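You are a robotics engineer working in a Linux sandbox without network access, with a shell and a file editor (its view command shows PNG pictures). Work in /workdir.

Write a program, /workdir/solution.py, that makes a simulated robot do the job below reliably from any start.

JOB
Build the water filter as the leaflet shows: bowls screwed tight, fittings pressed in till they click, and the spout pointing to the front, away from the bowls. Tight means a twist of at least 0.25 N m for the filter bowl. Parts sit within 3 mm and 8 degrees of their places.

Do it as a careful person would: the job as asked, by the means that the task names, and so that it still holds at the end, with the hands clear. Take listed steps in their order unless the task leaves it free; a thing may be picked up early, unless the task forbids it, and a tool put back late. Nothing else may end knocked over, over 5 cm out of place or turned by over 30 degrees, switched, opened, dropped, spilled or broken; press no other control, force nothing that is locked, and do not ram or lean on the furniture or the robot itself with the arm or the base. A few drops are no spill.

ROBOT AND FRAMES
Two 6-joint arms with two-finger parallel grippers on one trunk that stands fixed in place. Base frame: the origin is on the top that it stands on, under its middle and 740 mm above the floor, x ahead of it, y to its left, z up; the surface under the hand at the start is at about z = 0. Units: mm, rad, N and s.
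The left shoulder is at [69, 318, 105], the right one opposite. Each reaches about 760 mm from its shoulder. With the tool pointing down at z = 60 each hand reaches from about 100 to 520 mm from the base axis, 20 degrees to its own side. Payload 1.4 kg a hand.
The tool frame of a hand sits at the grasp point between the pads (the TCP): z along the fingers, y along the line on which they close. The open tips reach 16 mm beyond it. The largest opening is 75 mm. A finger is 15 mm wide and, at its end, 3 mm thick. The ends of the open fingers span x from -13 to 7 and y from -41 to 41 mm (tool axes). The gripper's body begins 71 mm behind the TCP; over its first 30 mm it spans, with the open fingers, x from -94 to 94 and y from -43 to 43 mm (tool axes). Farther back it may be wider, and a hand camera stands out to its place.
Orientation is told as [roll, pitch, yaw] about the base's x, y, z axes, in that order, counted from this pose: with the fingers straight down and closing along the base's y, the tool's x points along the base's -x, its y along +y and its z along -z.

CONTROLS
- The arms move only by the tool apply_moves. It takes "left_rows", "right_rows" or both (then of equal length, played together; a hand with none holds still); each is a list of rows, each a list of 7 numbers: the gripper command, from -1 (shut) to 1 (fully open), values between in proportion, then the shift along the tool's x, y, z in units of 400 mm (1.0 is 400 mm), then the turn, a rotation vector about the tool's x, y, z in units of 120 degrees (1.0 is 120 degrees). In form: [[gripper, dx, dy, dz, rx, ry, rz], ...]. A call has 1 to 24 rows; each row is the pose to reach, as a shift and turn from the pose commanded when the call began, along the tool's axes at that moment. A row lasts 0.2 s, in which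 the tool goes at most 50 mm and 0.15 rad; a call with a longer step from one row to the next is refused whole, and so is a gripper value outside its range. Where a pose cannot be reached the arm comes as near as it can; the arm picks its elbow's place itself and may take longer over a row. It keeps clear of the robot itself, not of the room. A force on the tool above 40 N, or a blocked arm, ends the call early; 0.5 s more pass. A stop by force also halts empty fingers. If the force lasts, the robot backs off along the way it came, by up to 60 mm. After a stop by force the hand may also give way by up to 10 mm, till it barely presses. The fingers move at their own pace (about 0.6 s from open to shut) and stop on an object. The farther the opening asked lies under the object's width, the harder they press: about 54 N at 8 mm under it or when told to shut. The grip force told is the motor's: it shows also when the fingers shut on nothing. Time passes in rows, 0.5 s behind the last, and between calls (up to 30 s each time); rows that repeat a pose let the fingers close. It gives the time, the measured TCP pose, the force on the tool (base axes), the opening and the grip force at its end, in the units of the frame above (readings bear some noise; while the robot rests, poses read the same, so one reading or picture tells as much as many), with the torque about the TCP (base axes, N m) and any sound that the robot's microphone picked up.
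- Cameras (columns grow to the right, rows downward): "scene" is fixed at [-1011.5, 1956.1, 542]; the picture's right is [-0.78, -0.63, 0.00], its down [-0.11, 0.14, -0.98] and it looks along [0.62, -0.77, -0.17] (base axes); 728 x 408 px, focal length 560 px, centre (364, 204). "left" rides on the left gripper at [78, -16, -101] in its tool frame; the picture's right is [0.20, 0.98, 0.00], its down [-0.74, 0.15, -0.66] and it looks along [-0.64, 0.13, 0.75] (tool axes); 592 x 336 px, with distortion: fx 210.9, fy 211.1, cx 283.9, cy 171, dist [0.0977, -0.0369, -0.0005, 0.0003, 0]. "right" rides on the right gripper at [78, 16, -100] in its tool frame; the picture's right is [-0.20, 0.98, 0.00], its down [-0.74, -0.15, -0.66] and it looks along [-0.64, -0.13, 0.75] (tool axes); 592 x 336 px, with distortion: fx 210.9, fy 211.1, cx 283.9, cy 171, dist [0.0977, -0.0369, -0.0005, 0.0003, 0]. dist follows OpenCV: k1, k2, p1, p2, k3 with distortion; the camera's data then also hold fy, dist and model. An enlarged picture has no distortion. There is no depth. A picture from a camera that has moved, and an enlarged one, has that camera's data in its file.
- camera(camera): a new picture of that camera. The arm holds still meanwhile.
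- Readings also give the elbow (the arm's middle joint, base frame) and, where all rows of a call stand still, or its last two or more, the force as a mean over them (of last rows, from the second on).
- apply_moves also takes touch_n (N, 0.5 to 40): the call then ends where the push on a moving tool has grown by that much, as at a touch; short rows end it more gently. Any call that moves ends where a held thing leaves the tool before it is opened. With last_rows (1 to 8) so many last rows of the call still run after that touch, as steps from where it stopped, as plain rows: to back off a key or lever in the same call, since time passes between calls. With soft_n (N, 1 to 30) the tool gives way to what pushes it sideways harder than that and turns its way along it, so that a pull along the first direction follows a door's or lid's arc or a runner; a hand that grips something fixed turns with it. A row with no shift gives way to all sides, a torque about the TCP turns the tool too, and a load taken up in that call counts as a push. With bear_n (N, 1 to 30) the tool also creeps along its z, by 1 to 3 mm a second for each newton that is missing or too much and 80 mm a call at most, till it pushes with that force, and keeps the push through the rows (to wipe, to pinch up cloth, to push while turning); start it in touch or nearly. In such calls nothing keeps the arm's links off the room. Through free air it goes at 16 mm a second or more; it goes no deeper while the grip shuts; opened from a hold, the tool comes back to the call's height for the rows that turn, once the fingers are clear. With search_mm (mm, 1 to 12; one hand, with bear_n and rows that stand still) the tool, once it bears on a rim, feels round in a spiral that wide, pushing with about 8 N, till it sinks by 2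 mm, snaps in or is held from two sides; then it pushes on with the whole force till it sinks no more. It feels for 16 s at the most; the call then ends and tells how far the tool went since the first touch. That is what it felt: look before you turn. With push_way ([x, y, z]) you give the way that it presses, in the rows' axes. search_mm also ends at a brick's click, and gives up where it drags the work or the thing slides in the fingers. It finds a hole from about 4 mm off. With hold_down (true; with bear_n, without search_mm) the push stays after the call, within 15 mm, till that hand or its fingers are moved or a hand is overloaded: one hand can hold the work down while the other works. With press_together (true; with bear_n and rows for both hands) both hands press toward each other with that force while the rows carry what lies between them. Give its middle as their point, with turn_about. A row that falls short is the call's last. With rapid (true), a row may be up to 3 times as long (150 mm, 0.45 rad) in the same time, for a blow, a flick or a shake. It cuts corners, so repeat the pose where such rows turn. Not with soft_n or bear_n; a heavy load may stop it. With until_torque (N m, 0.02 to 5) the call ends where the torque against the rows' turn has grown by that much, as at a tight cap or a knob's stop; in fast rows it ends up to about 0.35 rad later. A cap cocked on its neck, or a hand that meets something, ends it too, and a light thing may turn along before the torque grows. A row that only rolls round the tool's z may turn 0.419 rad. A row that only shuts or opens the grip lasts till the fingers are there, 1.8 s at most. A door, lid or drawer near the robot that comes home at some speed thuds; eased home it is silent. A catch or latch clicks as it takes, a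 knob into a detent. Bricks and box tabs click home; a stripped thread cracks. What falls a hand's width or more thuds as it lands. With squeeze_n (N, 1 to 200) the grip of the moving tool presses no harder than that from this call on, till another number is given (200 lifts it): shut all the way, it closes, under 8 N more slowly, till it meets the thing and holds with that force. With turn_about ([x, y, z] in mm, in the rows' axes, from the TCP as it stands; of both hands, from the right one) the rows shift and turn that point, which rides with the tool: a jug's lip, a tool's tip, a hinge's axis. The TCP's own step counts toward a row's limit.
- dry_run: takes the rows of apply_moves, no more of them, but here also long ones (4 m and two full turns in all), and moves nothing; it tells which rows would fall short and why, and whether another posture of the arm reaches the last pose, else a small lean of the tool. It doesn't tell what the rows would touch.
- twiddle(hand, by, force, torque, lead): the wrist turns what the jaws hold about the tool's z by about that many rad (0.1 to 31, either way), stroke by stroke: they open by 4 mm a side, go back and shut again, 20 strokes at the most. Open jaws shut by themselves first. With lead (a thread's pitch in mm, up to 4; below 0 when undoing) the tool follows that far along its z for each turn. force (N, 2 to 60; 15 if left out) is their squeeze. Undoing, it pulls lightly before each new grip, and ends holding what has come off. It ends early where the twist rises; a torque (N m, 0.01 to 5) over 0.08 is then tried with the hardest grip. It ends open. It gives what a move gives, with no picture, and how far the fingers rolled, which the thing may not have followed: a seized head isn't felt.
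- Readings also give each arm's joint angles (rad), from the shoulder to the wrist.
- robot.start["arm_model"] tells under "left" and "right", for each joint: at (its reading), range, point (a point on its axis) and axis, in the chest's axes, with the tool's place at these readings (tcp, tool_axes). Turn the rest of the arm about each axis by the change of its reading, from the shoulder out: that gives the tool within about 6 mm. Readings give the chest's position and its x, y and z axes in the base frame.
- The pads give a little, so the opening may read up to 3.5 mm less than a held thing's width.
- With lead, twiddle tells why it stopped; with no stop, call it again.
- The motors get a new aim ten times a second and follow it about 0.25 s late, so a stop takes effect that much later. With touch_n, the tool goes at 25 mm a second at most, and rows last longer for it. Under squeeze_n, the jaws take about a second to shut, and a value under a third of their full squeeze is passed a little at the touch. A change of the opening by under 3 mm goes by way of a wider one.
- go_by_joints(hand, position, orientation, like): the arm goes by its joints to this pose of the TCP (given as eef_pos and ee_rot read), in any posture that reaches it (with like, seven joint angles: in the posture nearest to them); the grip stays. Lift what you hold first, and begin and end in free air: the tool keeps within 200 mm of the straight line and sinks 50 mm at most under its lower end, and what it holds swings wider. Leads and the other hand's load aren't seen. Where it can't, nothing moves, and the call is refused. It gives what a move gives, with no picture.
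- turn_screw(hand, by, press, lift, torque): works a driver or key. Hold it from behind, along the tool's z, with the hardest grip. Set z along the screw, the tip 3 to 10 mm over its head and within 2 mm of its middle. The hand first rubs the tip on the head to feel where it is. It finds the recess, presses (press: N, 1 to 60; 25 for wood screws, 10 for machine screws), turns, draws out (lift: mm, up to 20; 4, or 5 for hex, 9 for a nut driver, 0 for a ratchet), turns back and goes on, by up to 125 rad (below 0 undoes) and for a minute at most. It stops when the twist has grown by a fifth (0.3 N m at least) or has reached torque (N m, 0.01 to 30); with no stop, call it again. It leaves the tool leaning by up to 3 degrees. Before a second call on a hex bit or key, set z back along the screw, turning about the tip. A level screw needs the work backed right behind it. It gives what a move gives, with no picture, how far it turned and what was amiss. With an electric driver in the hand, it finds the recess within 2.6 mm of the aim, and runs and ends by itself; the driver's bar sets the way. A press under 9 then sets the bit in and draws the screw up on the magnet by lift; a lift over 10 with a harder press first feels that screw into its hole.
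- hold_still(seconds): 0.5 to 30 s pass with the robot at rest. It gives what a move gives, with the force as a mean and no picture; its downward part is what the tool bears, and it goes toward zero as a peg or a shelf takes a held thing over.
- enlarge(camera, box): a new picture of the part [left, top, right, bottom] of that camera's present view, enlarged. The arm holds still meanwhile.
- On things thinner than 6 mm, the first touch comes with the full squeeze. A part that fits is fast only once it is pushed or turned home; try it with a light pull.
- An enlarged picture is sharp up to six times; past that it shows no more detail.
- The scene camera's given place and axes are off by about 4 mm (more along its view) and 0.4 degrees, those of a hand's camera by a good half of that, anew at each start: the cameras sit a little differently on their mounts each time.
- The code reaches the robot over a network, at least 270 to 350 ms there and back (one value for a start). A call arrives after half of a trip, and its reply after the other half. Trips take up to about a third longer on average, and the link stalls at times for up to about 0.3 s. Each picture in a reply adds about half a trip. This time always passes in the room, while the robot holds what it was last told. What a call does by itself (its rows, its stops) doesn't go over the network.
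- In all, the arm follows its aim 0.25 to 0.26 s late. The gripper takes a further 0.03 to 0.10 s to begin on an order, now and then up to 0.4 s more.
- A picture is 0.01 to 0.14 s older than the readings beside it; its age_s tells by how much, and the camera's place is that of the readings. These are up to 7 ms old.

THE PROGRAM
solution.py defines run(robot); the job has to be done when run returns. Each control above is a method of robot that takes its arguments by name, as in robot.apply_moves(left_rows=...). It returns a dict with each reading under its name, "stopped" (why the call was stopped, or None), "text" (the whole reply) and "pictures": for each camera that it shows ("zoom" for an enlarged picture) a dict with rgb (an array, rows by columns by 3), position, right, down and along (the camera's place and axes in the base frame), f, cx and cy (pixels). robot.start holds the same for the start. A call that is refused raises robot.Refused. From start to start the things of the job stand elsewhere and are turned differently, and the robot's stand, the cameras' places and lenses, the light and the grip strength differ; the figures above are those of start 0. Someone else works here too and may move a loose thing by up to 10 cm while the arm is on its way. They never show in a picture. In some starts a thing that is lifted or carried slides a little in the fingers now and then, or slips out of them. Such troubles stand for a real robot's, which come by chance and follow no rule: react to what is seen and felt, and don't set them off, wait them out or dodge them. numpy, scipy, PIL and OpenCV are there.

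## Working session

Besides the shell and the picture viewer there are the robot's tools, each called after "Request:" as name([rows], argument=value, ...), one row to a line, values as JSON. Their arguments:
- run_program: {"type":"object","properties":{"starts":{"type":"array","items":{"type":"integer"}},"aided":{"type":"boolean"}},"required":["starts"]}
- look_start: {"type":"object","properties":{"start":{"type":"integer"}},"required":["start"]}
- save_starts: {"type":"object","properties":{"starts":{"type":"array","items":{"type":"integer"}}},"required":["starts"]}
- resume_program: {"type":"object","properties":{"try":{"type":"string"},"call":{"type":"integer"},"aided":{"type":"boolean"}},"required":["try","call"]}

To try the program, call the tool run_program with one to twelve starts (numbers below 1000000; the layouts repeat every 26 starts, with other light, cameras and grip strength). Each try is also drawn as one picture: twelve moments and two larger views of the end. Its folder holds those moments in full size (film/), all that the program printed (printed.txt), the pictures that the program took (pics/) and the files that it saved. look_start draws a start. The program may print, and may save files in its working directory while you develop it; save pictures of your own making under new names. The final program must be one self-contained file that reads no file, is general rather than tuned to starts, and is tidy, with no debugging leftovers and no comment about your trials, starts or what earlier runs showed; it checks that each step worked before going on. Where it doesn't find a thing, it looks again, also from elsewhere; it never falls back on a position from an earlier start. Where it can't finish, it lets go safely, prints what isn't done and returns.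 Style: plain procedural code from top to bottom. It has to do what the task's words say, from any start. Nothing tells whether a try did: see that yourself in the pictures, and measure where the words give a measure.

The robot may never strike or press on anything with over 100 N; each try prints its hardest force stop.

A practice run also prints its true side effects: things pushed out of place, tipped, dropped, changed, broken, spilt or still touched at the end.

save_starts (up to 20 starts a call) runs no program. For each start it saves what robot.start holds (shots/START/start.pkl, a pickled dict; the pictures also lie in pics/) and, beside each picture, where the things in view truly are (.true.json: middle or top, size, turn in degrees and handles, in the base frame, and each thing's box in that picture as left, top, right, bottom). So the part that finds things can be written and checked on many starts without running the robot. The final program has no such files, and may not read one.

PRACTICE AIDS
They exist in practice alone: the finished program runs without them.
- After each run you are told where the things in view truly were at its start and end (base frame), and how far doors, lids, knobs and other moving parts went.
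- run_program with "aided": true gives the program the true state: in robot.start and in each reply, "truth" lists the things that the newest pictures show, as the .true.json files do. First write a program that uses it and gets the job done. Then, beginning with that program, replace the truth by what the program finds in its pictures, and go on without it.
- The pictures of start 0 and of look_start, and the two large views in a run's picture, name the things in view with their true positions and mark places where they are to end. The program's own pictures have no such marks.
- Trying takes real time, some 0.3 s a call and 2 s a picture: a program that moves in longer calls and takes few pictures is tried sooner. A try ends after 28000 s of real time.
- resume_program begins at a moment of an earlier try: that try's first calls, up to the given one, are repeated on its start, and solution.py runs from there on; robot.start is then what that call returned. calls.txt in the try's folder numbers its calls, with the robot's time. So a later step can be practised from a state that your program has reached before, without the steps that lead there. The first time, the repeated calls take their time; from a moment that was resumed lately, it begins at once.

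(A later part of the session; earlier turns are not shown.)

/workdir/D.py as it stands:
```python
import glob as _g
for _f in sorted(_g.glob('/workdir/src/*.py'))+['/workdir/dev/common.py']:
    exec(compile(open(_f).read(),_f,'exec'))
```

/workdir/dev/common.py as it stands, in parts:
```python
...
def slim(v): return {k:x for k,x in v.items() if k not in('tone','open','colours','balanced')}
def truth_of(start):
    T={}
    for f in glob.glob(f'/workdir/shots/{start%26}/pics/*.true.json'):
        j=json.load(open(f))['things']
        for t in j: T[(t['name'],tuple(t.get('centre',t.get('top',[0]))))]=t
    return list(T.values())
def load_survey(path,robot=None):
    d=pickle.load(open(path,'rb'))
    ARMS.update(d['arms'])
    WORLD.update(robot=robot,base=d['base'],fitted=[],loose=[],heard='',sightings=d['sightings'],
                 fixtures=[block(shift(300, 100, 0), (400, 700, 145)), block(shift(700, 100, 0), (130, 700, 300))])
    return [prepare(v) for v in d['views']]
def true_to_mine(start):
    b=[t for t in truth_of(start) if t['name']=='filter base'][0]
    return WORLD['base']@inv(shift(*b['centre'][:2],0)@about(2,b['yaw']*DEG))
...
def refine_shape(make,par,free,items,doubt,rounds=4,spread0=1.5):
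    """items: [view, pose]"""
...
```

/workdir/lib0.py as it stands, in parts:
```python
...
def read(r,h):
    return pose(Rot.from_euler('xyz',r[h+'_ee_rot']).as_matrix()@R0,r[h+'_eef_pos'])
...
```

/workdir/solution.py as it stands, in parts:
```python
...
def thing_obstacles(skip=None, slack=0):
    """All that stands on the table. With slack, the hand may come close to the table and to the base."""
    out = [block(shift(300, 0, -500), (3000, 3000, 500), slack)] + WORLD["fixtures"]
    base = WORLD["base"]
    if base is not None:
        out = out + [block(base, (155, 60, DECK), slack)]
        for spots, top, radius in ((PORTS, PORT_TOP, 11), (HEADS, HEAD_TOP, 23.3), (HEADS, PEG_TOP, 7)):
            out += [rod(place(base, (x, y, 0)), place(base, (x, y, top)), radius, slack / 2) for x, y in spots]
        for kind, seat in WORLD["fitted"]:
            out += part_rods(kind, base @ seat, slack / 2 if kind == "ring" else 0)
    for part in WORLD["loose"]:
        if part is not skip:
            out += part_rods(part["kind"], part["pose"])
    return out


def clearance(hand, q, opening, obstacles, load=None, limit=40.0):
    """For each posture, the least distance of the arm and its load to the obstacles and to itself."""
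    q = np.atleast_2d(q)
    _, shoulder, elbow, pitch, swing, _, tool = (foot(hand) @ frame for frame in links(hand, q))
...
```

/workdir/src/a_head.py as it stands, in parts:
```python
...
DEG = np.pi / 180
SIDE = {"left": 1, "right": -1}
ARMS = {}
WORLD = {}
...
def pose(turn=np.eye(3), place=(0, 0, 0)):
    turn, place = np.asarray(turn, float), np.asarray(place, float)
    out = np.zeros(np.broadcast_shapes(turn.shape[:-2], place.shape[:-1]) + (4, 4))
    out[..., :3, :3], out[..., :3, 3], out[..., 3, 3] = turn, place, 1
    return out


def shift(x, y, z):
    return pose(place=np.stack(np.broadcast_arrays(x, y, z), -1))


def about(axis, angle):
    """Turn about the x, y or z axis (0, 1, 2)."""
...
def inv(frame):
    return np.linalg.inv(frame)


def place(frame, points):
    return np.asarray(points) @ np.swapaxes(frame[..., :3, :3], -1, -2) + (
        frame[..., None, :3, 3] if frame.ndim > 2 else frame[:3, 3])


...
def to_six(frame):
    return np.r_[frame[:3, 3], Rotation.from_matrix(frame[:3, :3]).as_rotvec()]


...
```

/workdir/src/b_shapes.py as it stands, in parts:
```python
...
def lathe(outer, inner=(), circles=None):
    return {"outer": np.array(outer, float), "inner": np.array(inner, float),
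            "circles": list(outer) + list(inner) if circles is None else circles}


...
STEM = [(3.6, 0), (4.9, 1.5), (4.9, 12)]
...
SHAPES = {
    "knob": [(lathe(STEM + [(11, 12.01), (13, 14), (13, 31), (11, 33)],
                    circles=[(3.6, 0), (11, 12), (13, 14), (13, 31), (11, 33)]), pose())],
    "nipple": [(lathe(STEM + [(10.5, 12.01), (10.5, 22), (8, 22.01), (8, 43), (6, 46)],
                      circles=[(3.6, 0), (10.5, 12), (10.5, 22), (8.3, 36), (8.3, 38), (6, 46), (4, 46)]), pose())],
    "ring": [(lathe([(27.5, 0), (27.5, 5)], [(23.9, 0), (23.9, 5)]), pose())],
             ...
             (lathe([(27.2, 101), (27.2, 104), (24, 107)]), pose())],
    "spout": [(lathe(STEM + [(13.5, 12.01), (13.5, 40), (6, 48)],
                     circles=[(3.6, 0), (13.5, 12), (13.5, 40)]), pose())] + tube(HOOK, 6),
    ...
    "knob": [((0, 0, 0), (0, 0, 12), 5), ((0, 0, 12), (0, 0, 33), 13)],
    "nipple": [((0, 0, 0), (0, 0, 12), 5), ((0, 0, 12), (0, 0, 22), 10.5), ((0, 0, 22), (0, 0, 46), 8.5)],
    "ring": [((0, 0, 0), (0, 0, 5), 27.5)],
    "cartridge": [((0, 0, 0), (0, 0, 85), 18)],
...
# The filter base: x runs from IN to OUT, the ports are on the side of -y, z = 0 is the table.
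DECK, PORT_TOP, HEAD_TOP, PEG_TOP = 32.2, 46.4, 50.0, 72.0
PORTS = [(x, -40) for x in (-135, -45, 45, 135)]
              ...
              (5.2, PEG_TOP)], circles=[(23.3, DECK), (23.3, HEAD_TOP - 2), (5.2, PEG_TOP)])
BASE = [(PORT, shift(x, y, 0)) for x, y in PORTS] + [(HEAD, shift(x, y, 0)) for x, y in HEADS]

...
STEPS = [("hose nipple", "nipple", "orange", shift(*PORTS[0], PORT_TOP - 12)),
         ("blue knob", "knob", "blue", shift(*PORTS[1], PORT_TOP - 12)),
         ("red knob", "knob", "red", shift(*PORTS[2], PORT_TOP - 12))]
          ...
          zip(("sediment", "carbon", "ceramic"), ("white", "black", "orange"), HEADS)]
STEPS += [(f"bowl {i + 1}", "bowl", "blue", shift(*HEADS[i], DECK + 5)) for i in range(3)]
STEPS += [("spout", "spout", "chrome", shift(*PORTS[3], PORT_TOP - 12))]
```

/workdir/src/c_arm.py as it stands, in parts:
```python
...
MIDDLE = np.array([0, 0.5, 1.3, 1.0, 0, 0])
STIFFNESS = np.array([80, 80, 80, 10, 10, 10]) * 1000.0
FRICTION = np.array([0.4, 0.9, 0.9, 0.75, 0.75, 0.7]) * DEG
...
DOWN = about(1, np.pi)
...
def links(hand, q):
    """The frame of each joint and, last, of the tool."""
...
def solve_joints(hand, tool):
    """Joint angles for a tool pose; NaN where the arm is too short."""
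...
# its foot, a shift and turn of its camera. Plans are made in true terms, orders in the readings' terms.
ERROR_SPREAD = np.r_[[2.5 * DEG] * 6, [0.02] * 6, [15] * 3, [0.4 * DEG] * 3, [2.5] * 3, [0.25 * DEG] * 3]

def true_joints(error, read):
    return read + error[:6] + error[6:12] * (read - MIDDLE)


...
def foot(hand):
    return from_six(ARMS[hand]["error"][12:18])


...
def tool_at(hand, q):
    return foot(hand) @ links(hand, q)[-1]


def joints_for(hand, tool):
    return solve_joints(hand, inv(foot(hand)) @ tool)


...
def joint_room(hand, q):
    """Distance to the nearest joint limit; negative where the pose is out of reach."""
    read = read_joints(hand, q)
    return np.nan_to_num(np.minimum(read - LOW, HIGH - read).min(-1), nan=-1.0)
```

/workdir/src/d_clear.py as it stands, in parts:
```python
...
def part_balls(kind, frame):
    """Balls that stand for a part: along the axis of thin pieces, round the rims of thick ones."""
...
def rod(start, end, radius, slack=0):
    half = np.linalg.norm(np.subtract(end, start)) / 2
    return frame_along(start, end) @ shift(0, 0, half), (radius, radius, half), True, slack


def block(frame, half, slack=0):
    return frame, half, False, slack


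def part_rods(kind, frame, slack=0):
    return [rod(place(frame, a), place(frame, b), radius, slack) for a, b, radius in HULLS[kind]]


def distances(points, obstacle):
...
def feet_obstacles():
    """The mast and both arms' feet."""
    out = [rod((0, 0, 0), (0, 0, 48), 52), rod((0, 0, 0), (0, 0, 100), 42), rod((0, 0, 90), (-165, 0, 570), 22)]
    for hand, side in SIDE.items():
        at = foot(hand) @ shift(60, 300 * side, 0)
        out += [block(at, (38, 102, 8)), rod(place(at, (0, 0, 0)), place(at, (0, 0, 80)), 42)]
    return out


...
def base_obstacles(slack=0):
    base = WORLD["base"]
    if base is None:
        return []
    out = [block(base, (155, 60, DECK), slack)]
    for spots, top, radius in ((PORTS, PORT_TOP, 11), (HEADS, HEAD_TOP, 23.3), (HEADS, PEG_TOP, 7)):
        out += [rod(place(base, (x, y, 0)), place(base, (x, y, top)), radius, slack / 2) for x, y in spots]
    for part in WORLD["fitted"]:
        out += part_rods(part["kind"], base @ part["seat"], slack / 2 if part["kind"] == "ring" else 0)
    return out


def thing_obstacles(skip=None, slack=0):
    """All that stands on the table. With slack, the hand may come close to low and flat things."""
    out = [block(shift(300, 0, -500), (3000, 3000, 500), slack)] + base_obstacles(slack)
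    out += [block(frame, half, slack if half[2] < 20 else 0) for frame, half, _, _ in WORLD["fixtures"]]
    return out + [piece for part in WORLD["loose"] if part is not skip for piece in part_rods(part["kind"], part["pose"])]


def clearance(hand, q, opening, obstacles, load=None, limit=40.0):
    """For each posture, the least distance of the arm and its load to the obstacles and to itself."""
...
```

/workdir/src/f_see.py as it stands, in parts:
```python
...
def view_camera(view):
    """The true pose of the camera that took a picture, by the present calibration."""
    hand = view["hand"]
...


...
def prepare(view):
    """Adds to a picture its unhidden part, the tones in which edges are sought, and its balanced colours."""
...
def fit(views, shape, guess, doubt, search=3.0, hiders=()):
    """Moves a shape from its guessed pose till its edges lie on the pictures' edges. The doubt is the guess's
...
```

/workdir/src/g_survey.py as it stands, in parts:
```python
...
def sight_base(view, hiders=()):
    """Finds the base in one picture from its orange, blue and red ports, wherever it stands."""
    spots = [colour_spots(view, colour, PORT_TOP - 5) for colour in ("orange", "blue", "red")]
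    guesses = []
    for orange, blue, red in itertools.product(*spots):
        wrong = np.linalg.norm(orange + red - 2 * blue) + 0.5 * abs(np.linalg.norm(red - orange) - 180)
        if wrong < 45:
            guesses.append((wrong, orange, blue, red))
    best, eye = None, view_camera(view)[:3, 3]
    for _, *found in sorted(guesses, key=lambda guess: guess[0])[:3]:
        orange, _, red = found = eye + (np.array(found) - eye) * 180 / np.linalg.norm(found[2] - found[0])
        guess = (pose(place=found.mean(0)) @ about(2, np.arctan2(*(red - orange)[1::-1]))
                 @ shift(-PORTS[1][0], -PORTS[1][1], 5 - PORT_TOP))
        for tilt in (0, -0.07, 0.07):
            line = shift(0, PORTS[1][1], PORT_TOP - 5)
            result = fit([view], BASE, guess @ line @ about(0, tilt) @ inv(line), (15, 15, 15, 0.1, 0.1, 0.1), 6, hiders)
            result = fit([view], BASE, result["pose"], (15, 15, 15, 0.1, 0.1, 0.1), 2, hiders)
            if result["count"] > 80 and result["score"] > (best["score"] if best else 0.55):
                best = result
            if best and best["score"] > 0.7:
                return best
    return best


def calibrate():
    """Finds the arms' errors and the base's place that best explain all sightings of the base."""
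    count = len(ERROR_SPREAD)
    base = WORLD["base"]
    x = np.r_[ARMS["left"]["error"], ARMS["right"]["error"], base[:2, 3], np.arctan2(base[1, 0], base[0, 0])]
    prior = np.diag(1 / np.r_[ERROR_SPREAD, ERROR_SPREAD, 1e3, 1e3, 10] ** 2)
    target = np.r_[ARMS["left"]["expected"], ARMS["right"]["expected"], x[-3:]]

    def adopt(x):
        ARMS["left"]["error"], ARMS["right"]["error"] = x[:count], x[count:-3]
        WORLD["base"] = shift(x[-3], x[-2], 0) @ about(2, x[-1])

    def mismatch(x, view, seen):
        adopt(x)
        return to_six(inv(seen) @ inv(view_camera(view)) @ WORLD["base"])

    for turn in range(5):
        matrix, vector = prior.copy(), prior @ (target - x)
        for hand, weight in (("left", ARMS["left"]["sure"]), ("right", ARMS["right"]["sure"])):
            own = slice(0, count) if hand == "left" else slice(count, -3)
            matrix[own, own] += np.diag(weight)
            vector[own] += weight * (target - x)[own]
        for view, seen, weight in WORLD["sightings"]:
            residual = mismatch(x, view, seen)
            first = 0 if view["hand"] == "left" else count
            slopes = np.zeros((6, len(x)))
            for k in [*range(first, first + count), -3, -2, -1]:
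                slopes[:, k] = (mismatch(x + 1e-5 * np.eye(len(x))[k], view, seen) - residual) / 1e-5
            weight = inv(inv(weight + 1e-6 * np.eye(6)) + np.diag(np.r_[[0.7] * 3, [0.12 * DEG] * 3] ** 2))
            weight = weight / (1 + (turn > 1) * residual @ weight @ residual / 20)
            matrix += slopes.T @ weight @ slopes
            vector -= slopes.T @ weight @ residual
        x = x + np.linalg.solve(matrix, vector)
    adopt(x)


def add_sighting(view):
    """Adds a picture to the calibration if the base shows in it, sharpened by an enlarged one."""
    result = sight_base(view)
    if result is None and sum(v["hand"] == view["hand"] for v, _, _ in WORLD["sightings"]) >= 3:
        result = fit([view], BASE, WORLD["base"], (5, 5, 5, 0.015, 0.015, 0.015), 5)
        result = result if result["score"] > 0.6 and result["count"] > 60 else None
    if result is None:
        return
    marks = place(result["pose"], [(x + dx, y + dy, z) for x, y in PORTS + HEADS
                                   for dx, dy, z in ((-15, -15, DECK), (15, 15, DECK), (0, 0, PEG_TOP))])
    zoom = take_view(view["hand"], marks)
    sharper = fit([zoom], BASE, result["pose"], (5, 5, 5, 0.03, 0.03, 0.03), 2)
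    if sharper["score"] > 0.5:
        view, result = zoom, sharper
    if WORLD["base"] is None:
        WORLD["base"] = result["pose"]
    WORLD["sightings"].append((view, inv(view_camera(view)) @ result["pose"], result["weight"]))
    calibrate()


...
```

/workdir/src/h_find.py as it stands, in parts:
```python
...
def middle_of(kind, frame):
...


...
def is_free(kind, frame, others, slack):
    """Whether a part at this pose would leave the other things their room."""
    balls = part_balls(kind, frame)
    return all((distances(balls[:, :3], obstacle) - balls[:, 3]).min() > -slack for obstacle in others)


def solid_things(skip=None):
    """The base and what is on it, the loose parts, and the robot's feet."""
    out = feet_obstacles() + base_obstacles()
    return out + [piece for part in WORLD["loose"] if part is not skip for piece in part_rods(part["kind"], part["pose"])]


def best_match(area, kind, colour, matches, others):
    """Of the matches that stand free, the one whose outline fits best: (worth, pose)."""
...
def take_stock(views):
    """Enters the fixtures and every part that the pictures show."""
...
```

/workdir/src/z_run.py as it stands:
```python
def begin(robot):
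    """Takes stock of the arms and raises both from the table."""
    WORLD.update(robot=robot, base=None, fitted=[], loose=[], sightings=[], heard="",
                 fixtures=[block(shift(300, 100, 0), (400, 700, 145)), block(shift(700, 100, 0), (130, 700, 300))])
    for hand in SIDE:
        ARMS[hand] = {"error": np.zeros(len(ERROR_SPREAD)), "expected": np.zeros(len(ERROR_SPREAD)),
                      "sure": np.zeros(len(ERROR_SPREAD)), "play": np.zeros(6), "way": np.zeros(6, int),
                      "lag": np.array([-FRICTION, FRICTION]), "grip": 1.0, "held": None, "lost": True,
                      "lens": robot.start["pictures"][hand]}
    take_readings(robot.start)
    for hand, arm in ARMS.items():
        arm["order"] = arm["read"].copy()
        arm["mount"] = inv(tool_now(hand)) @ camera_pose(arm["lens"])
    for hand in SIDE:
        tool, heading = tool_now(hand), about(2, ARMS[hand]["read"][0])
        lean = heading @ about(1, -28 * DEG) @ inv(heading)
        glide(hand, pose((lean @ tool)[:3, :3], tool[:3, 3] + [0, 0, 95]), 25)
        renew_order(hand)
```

View /workdir/tmp/b9.png

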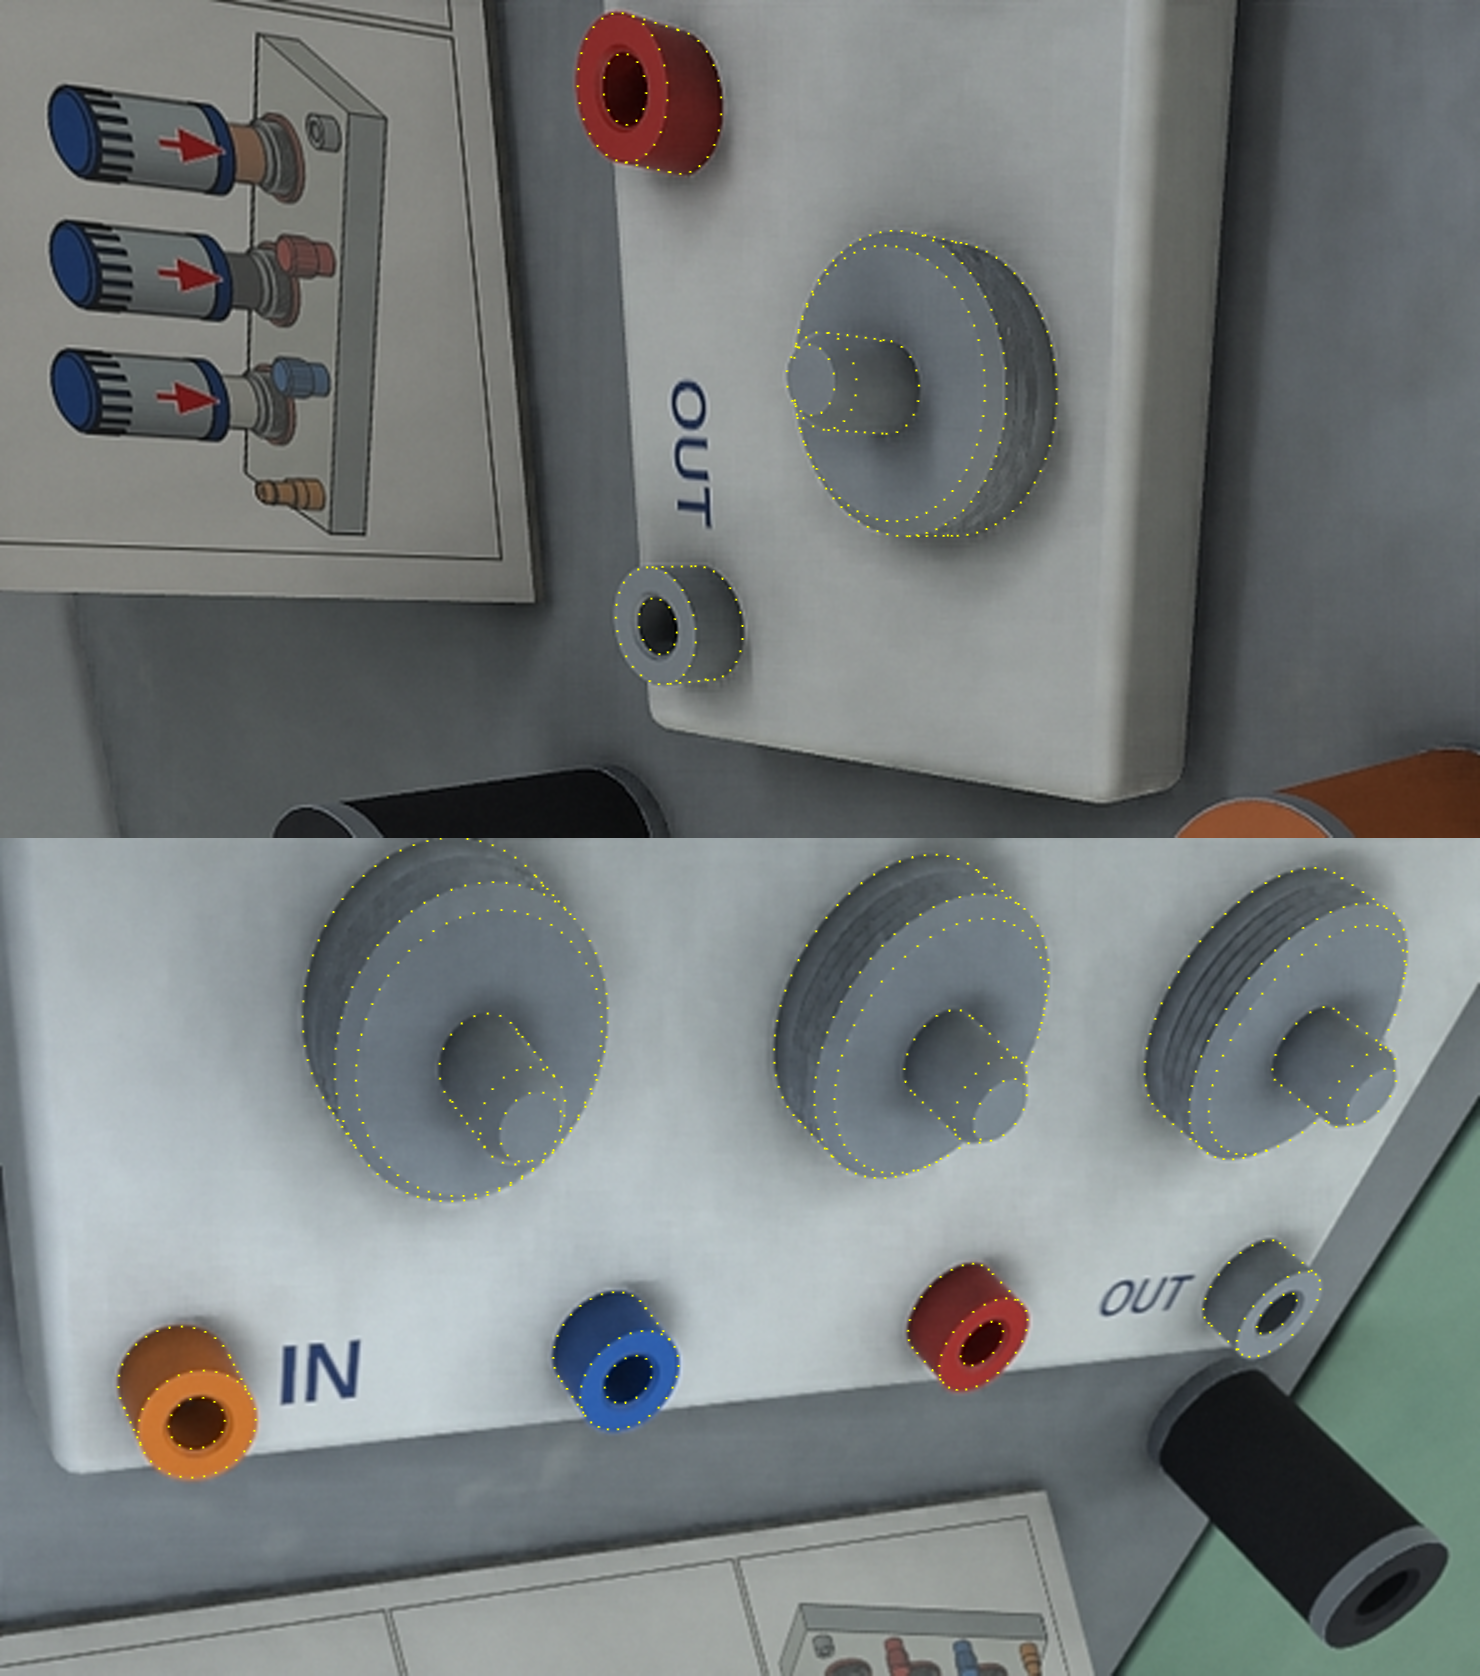

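```bash
cd /workdir && python3 - <<'E'
s=open('src/b_shapes.py').read()
a=s.index('DECK, PORT_TOP');b=s.index('BASE = [')
s=s[:a]+'''DECK, PORT_TOP, HEAD_TOP, PEG_TOP = 34.2, 47.7, 52.2, 72.0
PORTS = [(x, -40) for x in (-132, -44, 44, 132)]
HEADS = [(x, 22) for x in (-88, 0, 88)]
PORT = lathe([(10.8, DECK), (10.8, PORT_TOP)], [(5.15, DECK), (5.15, PORT_TOP - 0.6), (6.2, PORT_TOP)],
             [(10.8, DECK), (10.8, PORT_TOP), (5.15, PORT_TOP - 0.6)])
HEAD = lathe([(23, DECK), (23, 49.4), (20.6, HEAD_TOP), (7, HEAD_TOP + 0.01), (7, 69), (5, PEG_TOP)],
             circles=[(23, DECK), (23, 49.4), (20.6, HEAD_TOP), (7, HEAD_TOP), (5, PEG_TOP)])
'''+s[b:]
open('src/b_shapes.py','w').write(s)
s=open('src/g_survey.py').read()
s=s.replace("abs(np.linalg.norm(red - orange) - 180)","abs(np.linalg.norm(red - orange) - span)").replace("* 180 / np.linalg.norm","* span / np.linalg.norm").replace("    guesses = []\n    for orange","    guesses, span = [], PORTS[2][0] - PORTS[0][0]\n    for orange")
open('src/g_survey.py','w').write(s)
s=open('src/d_clear.py').read()
s=s.replace("(HEADS, HEAD_TOP, 23.3)","(HEADS, HEAD_TOP, 23)")
open('src/d_clear.py','w').write(s)
E
cat > t3.py <<'E'
from D import *
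for k in map(int,sys.argv[1:]):
    load_survey(f'runs/011_start{k}/survey.pkl')
    new=[]
    for v,s,w in WORLD['sightings']:
        v=prepare(dict(v));cam=view_camera(v);s=s.copy();s[:3,3]=place(s,(0,-40,46))*132/135-s[:3,:3]@(0,-40,47)
        r=fit([v],BASE,cam@s,(10,10,10,.1,.1,.1),1.5);new.append((slim(v),inv(cam)@r['pose'],r['weight']))
    WORLD['sightings']=new;calibrate();calibrate()
    d=pickle.load(open(f'runs/011_start{k}/survey.pkl','rb'));d.update(sightings=new,arms=ARMS,base=WORLD['base'])
    os.makedirs(f'tmp/start{k}',exist_ok=True);pickle.dump(d,open(f'tmp/start{k}/survey.pkl','wb'))
    r=np.array([to_six(inv(s)@inv(view_camera(view))@WORLD['base'])/[1,1,1,DEG,DEG,DEG] for view,s,w in WORLD['sightings']])
    M=true_to_mine(k);st=pickle.load(open(f'shots/{k}/start.pkl','rb'));o=[]
    for h in SIDE:
        R=shift(397,295*SIDE[h],120)@DOWN
        q=solve_joints(h,R);T=inv(M)@tool_at(h,true_joints(ARMS[h]['error'],q))
        o+=[T[:3,3]-R[:3,3],ARMS[h]['error'][6:12]/DEG]
    print(k,np.sqrt((r**2).mean(0)).round(2).tolist(),*o)
E
python3 t3.py 0 1 2 3 4 >tmp/o & python3 t3.py 9 12 14 22 25; wait; cat tmp/o
```

```text
9 [0.4, 0.35, 0.49, 0.14, 0.13, 0.07] [-1.7 -0.1  0.4] [ 0.1  0.2 -0.2 -0.6 -0.5 -0. ] [ 1.9 -0.3  1.4] [ 0.1 -0.2 -0.4 -0.1 -0.4 -0. ]
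12 [0.43, 0.45, 0.33, 0.19, 0.1, 0.07] [ 1.4 -0.7 -0.6] [ 0.2 -0.  -0.4 -0.7  0.1  0. ] [-2.1 -0.2  0.9] [ 0.3 -0.  -0.2 -0.6 -0.3 -0.1]
14 [0.28, 0.28, 0.27, 0.11, 0.07, 0.04] [-1.9 -1.   0.7] [ 0.1 -0.1 -0.1 -0.2 -0.4 -0. ] [ 0.9 -0.9  1.8] [-0.  -0.  -0.2 -0.4 -0.4 -0. ]
22 [0.47, 0.37, 0.31, 0.1, 0.1, 0.08] [ 0.4  1.  -0.6] [ 0.   0.3 -0.1 -0.5 -0.5 -0. ] [-3.7  0.6 -0.6] [ 0.1  0.2 -0.2 -0.4 -0.3 -0. ]
25 [0.46, 0.29, 0.49, 0.11, 0.08, 0.08] [-1.8 -0.3 -0.4] [-0.2  0.3 -0.  -1.  -0.5 -0. ] [-1.  -0.   3.4] [-0.   0.1 -0.  -0.6 -0.1  0. ]
0 [0.45, 0.44, 0.4, 0.13, 0.06, 0.05] [-1.4  1.6  2.8] [ 0.1 -0.  -0.2 -0.1 -0.5 -0. ] [ 1.9  1.4 -0.4] [-0.1  0.1 -0.2 -0.5 -0.4  0. ]
1 [0.22, 0.19, 0.25, 0.18, 0.08, 0.06] [-0.2 -0.5  0.9] [ 0.   0.1 -0.3 -0.7 -0.3 -0. ] [-3.5  0.  -0.8] [-0.1  0.  -0.2 -0.2 -0.3 -0. ]
2 [0.45, 0.34, 0.47, 0.13, 0.09, 0.08] [ 0.7  0.5 -1.7] [-0.1  0.1 -0.3 -0.4 -0.5 -0. ] [-4.2 -0.  -0.4] [-0.   0.2  0.1 -0.3 -0.2 -0. ]
3 [0.32, 0.33, 0.32, 0.14, 0.07, 0.06] [-1.5 -0.6 -1.5] [-0.1 -0.1 -0.3 -0.5 -0.2 -0. ] [2.8 1.2 0.9] [ 0.1  0.7  0.2 -0.2 -0.1 -0.1]
4 [0.32, 0.29, 0.27, 0.09, 0.11, 0.06] [-2.1 -0.6 -1. ] [ 0.1 -0.  -0.2 -0.3 -0.4 -0. ] [ 0.6 -0.5  1.3] [ 0.  -0.  -0.2 -0.3  0.  -0. ]
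```

```bash
cd /workdir && python3 - <<'E'
s=open('src/g_survey.py').read()
a=s.index('def calibrate():');b=s.index('def add_sighting')
s=s[:a]+'''def calibrate():
    """Finds the arms' errors and the base's place that best explain all sightings of the base. In the
    middle of an arm's range, with the tool pointing down, its readings of place are nearly true."""
    count, base = len(ERROR_SPREAD), WORLD["base"]
    x = np.r_[ARMS["left"]["error"], ARMS["right"]["error"], base[:2, 3], np.arctan2(base[1, 0], base[0, 0])]
    prior = np.diag(np.r_[ERROR_SPREAD, ERROR_SPREAD, 1e6, 1e6, 1e3] ** -2)
    terms = [(hand, None, None, np.eye(3) / 2.5 ** 2) for hand in SIDE]
    for view, seen, weight in WORLD["sightings"]:
        spread = inv(weight + 1e-6 * np.eye(6)) + np.diag(np.r_[[0.5] * 3, [0.1 * DEG] * 3] ** 2)
        terms.append((view["hand"], view, inv(seen), inv(spread)))

    def adopt(x):
        ARMS["left"]["error"], ARMS["right"]["error"] = x[:count], x[count:-3]
        WORLD["base"] = shift(x[-3], x[-2], 0) @ about(2, x[-1])

    def mismatch(x, hand, view, unseen):
        adopt(x)
        if view is None:
            return (tool_at(hand, true_joints(ARMS[hand]["error"], HOME)) - links(hand, HOME)[-1])[:3, 3]
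        return to_six(unseen @ inv(view_camera(view)) @ WORLD["base"])

    for turn in range(5):
        matrix, vector = prior.copy(), -prior @ x
        for *term, weight in terms:
            residual = mismatch(x, *term)
            first = 0 if term[0] == "left" else count
            slopes = np.zeros((len(residual), len(x)))
            for k in [*range(first, first + count), -3, -2, -1]:
                slopes[:, k] = (mismatch(x + 1e-5 * np.eye(len(x))[k], *term) - residual) / 1e-5
            weight = weight / (1 + (turn > 1) * residual @ weight @ residual / 20)
            matrix += slopes.T @ weight @ slopes
            vector -= slopes.T @ weight @ residual
        x = x + np.linalg.solve(matrix, vector)
    adopt(x)


'''+s[b:]
open('src/g_survey.py','w').write(s)
s=open('src/c_arm.py').read()
s=s.replace("[0.02] * 6, [15] * 3, [0.4 * DEG] * 3","[0.01] * 6, [15] * 3, [0.2 * DEG] * 3").replace("STIFFNESS =","HOME = np.array([0, 0.44, 1.29, 1.42, 0, 0])\nSTIFFNESS =")
open('src/c_arm.py','w').write(s)
s=open('src/d_clear.py').read()
s=s.replace('''    for hand, side in SIDE.items():
        at = foot(hand) @ shift(60, 300 * side, 0)
        out += [block(at, (38, 102, 8)), rod(place(at, (0, 0, 0)), place(at, (0, 0, 80)), 42)]
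''','''    for y in (-300, 300):
        out += [block(shift(60, y, 0), (38, 102, 8)), rod((60, y, 0), (60, y, 80), 42)]
''')
open('src/d_clear.py','w').write(s)
s=open('src/z_run.py').read()
s=s.replace('''"expected": np.zeros(len(ERROR_SPREAD)),
                      "sure": np.zeros(len(ERROR_SPREAD)), ''','')
open('src/z_run.py','w').write(s)
E
cat > t3.py <<'E'
from D import *
for k in [0,1,2,3,4,9,12,14,22,25]:
    f=f'tmp/start{k}/survey.pkl';load_survey(f);calibrate()
    d=pickle.load(open(f,'rb'));d.update(arms=ARMS,base=WORLD['base']);pickle.dump(d,open(f,'wb'))
    r=np.array([to_six(inv(s)@inv(view_camera(view))@WORLD['base'])/[1,1,1,DEG,DEG,DEG] for view,s,w in WORLD['sightings']])
    print(k,np.sqrt((r**2).mean(0)).round(2).tolist(),WORLD['base'][:2,3]-[t for t in truth_of(k) if t['name']=='filter base'][0]['centre'][:2])
load_survey('tmp/start1/survey.pkl');M=true_to_mine(1)
out=pickle.load(open('runs/013_start1/close.pkl','rb'))
def items(names,G):
    o=[]
    for n,g in zip(names,G):
        for m,v in out:
            if m==n:
                v=prepare(dict(v));o.append([v,fit([v],SHAPES[n if n in SHAPES else 'cartridge'],M@g,(4,4,1,.004,.004,.001),3)['pose']]);print(n,to_six(inv(M@g)@o[-1][1])[:3])
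    return o
D6=(3,3,.8,.003,.003,.001)
def knob(r,z0,z1,rt,rb,top): return [(lathe(STEM+[(rb,12.01),(r,z0),(r,z1),(rt,top)],circles=[(3.6,0),(rb,12),(r,z0),(r,z1),(rt,top)]),pose())]
refine_shape(knob,dict(r=13,z0=14,z1=31,rt=11,rb=11,top=33),['r','z0','z1','rt'],items(['knob'],[shift(309,16,0)]),D6,3)
def nip(rc,zc,zb,rb,o0,o1,ro,z1,rt,rh): return [(lathe(STEM+[(rc,zb),(rc,zc),(rb,zc+.01),(rb,z1),(rt,46)],circles=[(3.6,0),(rc,zb),(rc,zc),(rb,zc),(ro,o0),(ro,o1),(rb,z1),(rt,46),(rh,46)]),pose())]
p=dict(rc=10.5,zc=22,zb=12.01,rb=8,o0=36,o1=38,ro=8.3,z1=43,rt=6,rh=4)
refine_shape(nip,p,list(p),items(['nipple'],[shift(184,-25,0)]),D6,3)
def ring(ro,ri,h): return [(lathe([(ro,0),(ro,h)],[(ri,0),(ri,h)]),pose())]
refine_shape(ring,dict(ro=27.5,ri=23.9,h=5),['ro','ri','h'],items(['ring'],[shift(218,224,20)]),D6,3)
def cart(r,rb,b,ri,rc,zc): return [(lathe([(r,0),(r,85)],[(rc,0),(ri,85-zc),(ri,zc),(rc,85)],[(rb,0),(rb,b),(rb,85-b),(rb,85),(ri,85-zc),(ri,zc),(rc,85)]),pose())]
p=dict(r=17.9,rb=18,b=6,ri=7.7,rc=9.7,zc=83)
refine_shape(cart,p,list(p),items(['black','white'],[shift(330,285,0),shift(425,373,0)]),D6,3)
def bowl(ro,ri,h,rc,z0,z1,rt): return [(lathe([(ro,0),(ro,h)],[(ri,0),(ri,h)]),pose()),(lathe([(rc,z0),(rc,z1),(rt,107)]),pose())]
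p=dict(ro=27.3,ri=23.7,h=12,rc=27.2,z0=101,z1=104,rt=24)
refine_shape(bowl,p,list(p),items(['bowl'],[shift(406,-180,0)]),D6,3)
E
python3 t3.py
```

```text
0 [0.5, 0.4, 0.45, 0.16, 0.09, 0.05] [ 0.4 -1.4]
1 [0.23, 0.25, 0.25, 0.21, 0.1, 0.07] [0.9 0.5]
2 [0.47, 0.36, 0.46, 0.16, 0.11, 0.1] [1.2 0.2]
3 [0.32, 0.41, 0.35, 0.19, 0.1, 0.08] [-0.   0.3]
4 [0.37, 0.29, 0.31, 0.13, 0.14, 0.07] [1.  0.9]
9 [0.42, 0.37, 0.54, 0.19, 0.16, 0.08] [0.4 0.6]
12 [0.41, 0.43, 0.3, 0.19, 0.1, 0.08] [-0.3  0.2]
14 [0.28, 0.31, 0.36, 0.16, 0.1, 0.05] [0.7 1. ]
22 [0.51, 0.39, 0.36, 0.13, 0.13, 0.09] [ 0.8 -0.7]
25 [0.51, 0.32, 0.52, 0.12, 0.11, 0.09] [ 2.  -0.2]
knob [-1.3 -2.2  0.6]
knob [ 1.4 -0.9  1.1]
knob [-1.6 -0.1 -0.1]
0.610 {'r': 13.04, 'z0': 13.96, 'z1': 30.88, 'rt': 10.99}
0.623 {'r': 13.06, 'z0': 13.96, 'z1': 30.84, 'rt': 10.98}
0.634 {'r': 13.07, 'z0': 14.07, 'z1': 30.87, 'rt': 11.0}
  sd [0.04, 0.13, 0.09, 0.04]
nipple [3.  2.6 0.8]
nipple [-2.4  0.5  0. ]
nipple [ 2.3 -1.4  0. ]
0.520 {'rc': 10.38, 'zc': 21.87, 'zb': 11.66, 'rb': 8.0, 'o0': 36.45, 'o1': 38.31, 'ro': 8.31, 'z1': 43.02, 'rt': 6.41, 'rh': 3.86}
0.614 {'rc': 10.4, 'zc': 21.31, 'zb': 11.69, 'rb': 7.99, 'o0': 36.56, 'o1': 38.56, 'ro': 8.28, 'z1': 43.01, 'rt': 6.67, 'rh': 3.87}
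0.702 {'rc': 10.43, 'zc': 21.06, 'zb': 11.74, 'rb': 7.96, 'o0': 36.57, 'o1': 38.56, 'ro': 8.25, 'z1': 42.92, 'rt': 6.66, 'rh': 3.87}
  sd [0.04, 0.11, 0.12, 0.04, 0.11, 0.1, 0.06, 0.23, 0.05, 0.07]
ring [0.9 1.4 1.2]
ring [ 0.2  0.9 -0.5]
ring [-0.5  0.6  1.1]
0.784 {'ro': 27.51, 'ri': 23.87, 'h': 4.66}
0.782 {'ro': 27.54, 'ri': 23.8, 'h': 4.46}
0.789 {'ro': 27.56, 'ri': 23.78, 'h': 4.34}
  sd [0.05, 0.05, 0.08]
black [1.6 2.9 0.1]
black [ 1.3 -1.1 -0.5]
black [ 0.   1.1 -0.6]
white [-1.4  1.5  0.4]
white [1.1 0.9 1. ]
white [-0.2 -0.3  0.6]
0.708 {'r': 17.92, 'rb': 18.02, 'b': 6.66, 'ri': 7.6, 'rc': 9.66, 'zc': 83.12}
0.804 {'r': 17.89, 'rb': 18.02, 'b': 6.69, 'ri': 7.6, 'rc': 9.66, 'zc': 83.12}
0.808 {'r': 17.88, 'rb': 18.0, 'b': 6.73, 'ri': 7.6, 'rc': 9.66, 'zc': 83.14}
  sd [0.03, 0.04, 0.05, 0.04, 0.05, 0.08]
bowl [-3.  -1.8 -2.9]
bowl [-0.6 -1.2  0.3]
bowl [-1.2 -0.2 -2.1]
0.632 {'ro': 27.32, 'ri': 23.64, 'h': 11.81, 'rc': 27.08, 'z0': 101.18, 'z1': 103.96, 'rt': 24.07}
0.685 {'ro': 27.33, 'ri': 23.64, 'h': 11.8, 'rc': 27.03, 'z0': 101.16, 'z1': 103.92, 'rt': 24.05}
0.683 {'ro': 27.32, 'ri': 23.62, 'h': 11.81, 'rc': 26.98, 'z0': 101.15, 'z1': 103.91, 'rt': 24.02}
  sd [0.08, 0.07, 0.1, 0.08, 0.11, 0.1, 0.07]
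```

```bash
cd /workdir && python3 - <<'E'
s=open('src/b_shapes.py').read()
a=s.index('    "nipple": [(lathe');b=s.index('    "spout": [(lathe')
s=s[:a]+'''    "nipple": [(lathe(STEM + [(10.4, 12.01), (10.4, 21), (8, 21.01), (8, 43), (6.7, 46)],
                      circles=[(3.6, 0), (10.4, 12), (10.4, 21), (8.25, 36.6), (8.25, 38.6), (6.7, 46), (3.9, 46)]),
                pose())],
    "ring": [(lathe([(27.55, 0), (27.55, 4.5)], [(23.75, 0), (23.75, 4.5)]), pose())],
    "cartridge": [(lathe([(17.9, 0), (17.9, 85)], [(9.7, 0), (7.6, 2), (7.6, 83), (9.7, 85)],
                         [(18, 0), (18, 6.7), (18, 78.3), (18, 85), (7.6, 2), (7.6, 83)]), pose())],
    "bowl": [(lathe([(27.3, 0), (27.3, 11.8)], [(23.6, 0), (23.6, 11.8)]), pose()),
             (lathe([(27, 101.1), (27, 104), (24, 107)]), pose())],
'''+s[b:]
s=s.replace('"ring": [((0, 0, 0), (0, 0, 5), 27.5)]','"ring": [((0, 0, 0), (0, 0, 4.5), 27.5)]').replace("DECK + 5))","DECK + 4.5))")
s=s.replace("((0, 0, 12), (0, 0, 22), 10.5), ((0, 0, 22), (0, 0, 46), 8.5)","((0, 0, 12), (0, 0, 21), 10.5), ((0, 0, 21), (0, 0, 46), 8.3)")
open('src/b_shapes.py','w').write(s)
s=open('src/h_find.py').read()
s=s.replace('''    balls = part_balls(kind, frame)
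    return all((distances(balls[:, :3], obstacle) - balls[:, 3]).min() > -slack for obstacle in others)
''','''    balls = part_balls(kind, frame)
    return all((distances(balls[:, :3], obstacle) - balls[:, 3]).min() > -slack for obstacle in others)
''')
s=s.replace('''    return out + [piece for part in WORLD["loose"] if part is not skip for piece in part_rods(part["kind"], part["pose"])]


def best_match''','''    for part in WORLD["loose"]:
        if part is not skip:
            middle = middle_of(part["kind"], part["pose"])
            out += part_rods(part["kind"], part["pose"])
            out += [rod(middle - [0, 0, 30], middle + [0, 0, 10], 27.5)] * (part["kind"] == "ring")
    return out


def best_match''')
open('src/h_find.py','w').write(s)
E
cat > src/i_plan.py <<'E'
# ---------------------------------------------------------------- choosing grasps
# The fingers close square to a part's axis. A grasp is a grip, a lean about the closing line and a
# spin about the part's axis.

# Height of the pinch on the axis, the pinch's x and z in the tool's frame, and how good that grip is.
GRIPS = {"knob": [(23, 0, 5, 1), (24, 1, 9, 0.8)],
         "nipple": [(34, 0, 7, 1), (33, 1, 10.5, 0.8)],
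         "ring": [(2.2, 2, 11, 1), (2.2, 2, 13.5, 0.6)],
         "cartridge": [(66, -1, 0, 1), (72, 0, 4, 0.8), (45, 0, 3, 0.7)],
         "bowl": [(76, -1, 0, 1), (90, -1, 0, 0.8), (55, 0, 0, 0.7)],
         "spout": [(98, -1, 2, 1), (80, 0, 6, 0.8), (75, 1, 10, 0.7)]}
WIDTH = {"knob": 26, "nipple": 16, "ring": 55, "cartridge": 36, "bowl": 54, "spout": 12}
BEST_LEAN = {"knob": 20, "nipple": 20, "ring": 20, "cartridge": 20, "bowl": 35, "spout": 20}
# How far over its seat a part hangs clear.
RISE = {"knob": 20, "nipple": 20, "ring": 46, "cartridge": 28, "bowl": 106, "spout": 20}
LEANS = np.arange(-175, 181, 7.5) * DEG
SPINS = np.arange(0, 360, 10) * DEG
BACK_OFF = 65
GAP = 17


def grasps(kind):
    """Tool poses in the part's frame, by grip, lean and spin."""
    return np.array([about(2, SPINS) @ (shift(0, 0, height) @ about(1, -LEANS) @ DOWN @ shift(-x, 0, -z))[:, None]
                     for height, x, z, _ in GRIPS[kind]])


def rate(hand, kind, tools, rise, obstacles):
    """How well (0 to 1) the open hand can come to each tool pose, and rise from it."""
    flat = tools.reshape(-1, 4, 4)
    worth = np.zeros(len(flat))
    down = np.nonzero(flat[:, 2, 2] < -0.2)[0]
    path = ([flat[down] @ shift(0, 0, -BACK_OFF * share) for share in (0, 0.25, 0.6, 1)]
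            + [shift(0, 0, rise * share) @ flat[down] for share in (0.5, 1)])
    q = joints_for(hand, np.array(path))
    room = joint_room(hand, q).min(0)
    good = np.nonzero((room > 0.04) & (np.abs(q - q[0]).max((0, 2)) < 0.9))[0]
    least = np.full(len(good), 16.0)
    for waypoint in q:
        if len(good):
            least = np.minimum(least, clearance(hand, waypoint[good], WIDTH[kind] + GAP, obstacles, limit=16))
            good, least = good[least > 2], least[least > 2]
    worth[down[good]] = np.sqrt(np.clip(room[good] / 0.3, 0, 1) * (least - 2) / 14)
    return worth.reshape(tools.shape[:-2])


def station_obstacles(part, frame):
    """What the hand has to avoid while it takes or leaves a part at a pose."""
    return thing_obstacles(part, 7) + feet_obstacles() + part_rods(part["kind"], frame, 5)


def station_worth(hand, part, frame, rise):
    return rate(hand, part["kind"], frame @ grasps(part["kind"]), rise, station_obstacles(part, frame))


def join(kind, at_start, at_end, end_upright):
    """The worth of each grasp for a move from one station to another."""
    at_end = at_end if kind == "spout" else at_end.max(2, keepdims=True)
    lean = np.exp(-0.5 * ((LEANS / DEG - BEST_LEAN[kind]) / 45) ** 2) if end_upright else np.ones(len(LEANS))
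    return at_start * at_end * lean[:, None] * np.array([grip[3] for grip in GRIPS[kind]])[:, None, None]


def direct_plan(part, start, at_seat):
    """The best hand and grasp that take a part from a pose to its seat: (worth, hand, start pose, grasp)."""
    kind, best = part["kind"], (0.0, None, start, None)
    both_ways = kind == "cartridge" and abs(start[2, 2]) < 0.5
    for frame in [start] + [start @ shift(0, 0, 85) @ DOWN] * both_ways:
        for hand in (hand for hand in SIDE if at_seat[hand].any()):
            worth = join(kind, station_worth(hand, part, frame, 25), at_seat[hand], True)
            if worth.max() > best[0]:
                best = (worth.max(), hand, frame, grasps(kind)[np.unravel_index(worth.argmax(), worth.shape)])
    return best


E
cat > t2.py <<'E'
from D import *
for k in sys.argv[1:]:
    views=load_survey(f'tmp/start{k}/survey.pkl');t=time.time()
    take_stock(views)
    print(k,'%.0fs'%(time.time()-t),*['%s%.2f/%d'%(p['kind'][:2],p['worth'],np.arccos(p['pose'][2,2])/DEG) for p in WORLD['loose']])
    pickle.dump(dict(loose=WORLD['loose'],fixtures=WORLD['fixtures'],base=WORLD['base'],arms=ARMS),open(f'tmp/stock{k}.pkl','wb'))
E
cat > t3.py <<'E'
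from D import *
for k in sys.argv[1:]:
    d=pickle.load(open(f'tmp/stock{k}.pkl','rb'));ARMS.update(d.pop('arms'));WORLD.update(d,fitted=[]);o=[];t=time.time()
    for name,kind,colour,seat in STEPS:
        best=None
        for part in [p for p in WORLD['loose'] if (p['kind'],p['colour'])==(kind,colour)]:
            at={h:station_worth(h,part,WORLD['base']@seat,RISE[kind]) for h in SIDE}
            pl=direct_plan(part,part['pose'],at)
            if best is None or pl[0]>best[0][0]: best=(pl,part,at)
        if best is None: o.append(kind[:2]+'--');continue
        (w,h,f,g),part,at=best
        o.append('%s%.2f%s'%(kind[:2],w,h[0]+'%d'%(np.arccos(-g[2,2])/DEG) if h else '')+('' if w>.3 else '[%.1f,%.1f|%.1f,%.1f]'%(*[station_worth(h,part,part['pose'],25).max() for h in SIDE],*[at[h].max() for h in SIDE])))
        WORLD['loose']=[p for p in WORLD['loose'] if p is not part];WORLD['fitted'].append(dict(kind=kind,seat=seat))
    print(k,'%.0fs'%(time.time()-t),*o)
E
(python3 t2.py 0 1 2 3 4; python3 t3.py 0 1 2 3 4) > tmp/o & python3 t2.py 9 12 14 22 25; python3 t3.py 9 12 14 22 25; wait; cat tmp/o
```

```text
9 19s bo0.41/0 bo0.41/0 bo0.38/0 ca0.45/0 ca0.43/0 ca0.43/0 ri0.63/0 ri0.54/0 ri0.51/0 kn0.42/0 kn0.39/0 ni0.38/0 sp0.12/94
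12 19s bo0.39/0 bo0.37/0 bo0.31/0 ca0.37/0 ca0.33/0 ca0.30/0 ri0.45/0 ri0.41/0 ri0.33/0 kn0.40/0 kn0.41/0 ni0.16/0 sp0.10/95
14 18s bo0.41/0 bo0.36/0 bo0.30/0 ca0.41/0 ca0.47/0 ca0.38/0 ri0.56/0 ri0.55/0 ri0.53/0 kn0.32/179 kn0.45/0 ni0.39/0 sp0.23/1
22 20s bo0.43/0 bo0.41/0 bo0.40/0 ca0.40/0 ca0.46/0 ca0.39/0 ri0.66/0 ri0.60/0 ri0.60/0 kn0.46/0 kn0.09/0 ni0.37/0 sp0.22/0
25 19s bo0.33/0 bo0.32/0 bo0.30/0 ca0.27/0 ca0.30/1 ca0.30/0 ri0.43/0 ri0.36/0 ri0.33/0 kn0.32/0 kn0.18/0 ni0.22/179 sp0.18/0
0 19s bo0.39/0 bo0.39/0 bo0.37/0 ca0.35/0 ca0.39/0 ca0.53/0 ri0.48/0 ri0.48/0 ri0.48/0 kn0.38/0 kn0.38/0 ni0.33/0 sp0.17/0
1 19s bo0.41/0 bo0.40/0 bo0.30/0 ca0.48/0 ca0.42/0 ca0.35/0 ri0.61/0 ri0.56/0 ri0.56/0 kn0.42/0 kn0.48/0 ni0.27/0 sp0.21/0
2 19s bo0.44/0 bo0.42/0 bo0.28/0 ca0.31/0 ca0.37/0 ca0.43/0 ri0.52/0 ri0.52/0 ri0.52/0 kn0.46/0 kn0.45/0 ni0.23/0 sp0.19/0
3 18s bo0.40/0 bo0.38/0 bo0.35/0 ca0.39/0 ca0.48/0 ca0.52/0 ri0.62/0 ri0.61/0 ri0.42/0 kn0.45/0 kn0.42/0 ni0.30/0 sp0.09/94
4 18s bo0.43/0 bo0.42/0 bo0.35/0 ca0.42/0 ca0.41/0 ca0.47/0 ri0.62/0 ri0.55/0 ri0.55/0 kn0.50/0 kn0.47/0 ni0.32/0 sp0.19/0Traceback (most recent call last):
  File "/workdir/t3.py", line 8, in <module>
    pl=direct_plan(part,part['pose'],at)
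  File "/workdir/src/i_plan.py", line 67, in direct_plan
    for frame in [start] + [start @ shift(0, 0, 85) @ DOWN] * both_ways:
                           ~~~~~~~~~~~~~~~~~~~~~~~~~~~~~~~~~^~~~~~~~~~~
TypeError: can't multiply sequence by non-int of type 'numpy.bool'
Traceback (most recent call last):
  File "/workdir/t3.py", line 8, in <module>
    pl=direct_plan(part,part['pose'],at)
  File "/workdir/src/i_plan.py", line 67, in direct_plan
    for frame in [start] + [start @ shift(0, 0, 85) @ DOWN] * both_ways:
                           ~~~~~~~~~~~~~~~~~~~~~~~~~~~~~~~~~^~~~~~~~~~~
TypeError: can't multiply sequence by non-int of type 'numpy.bool'
```

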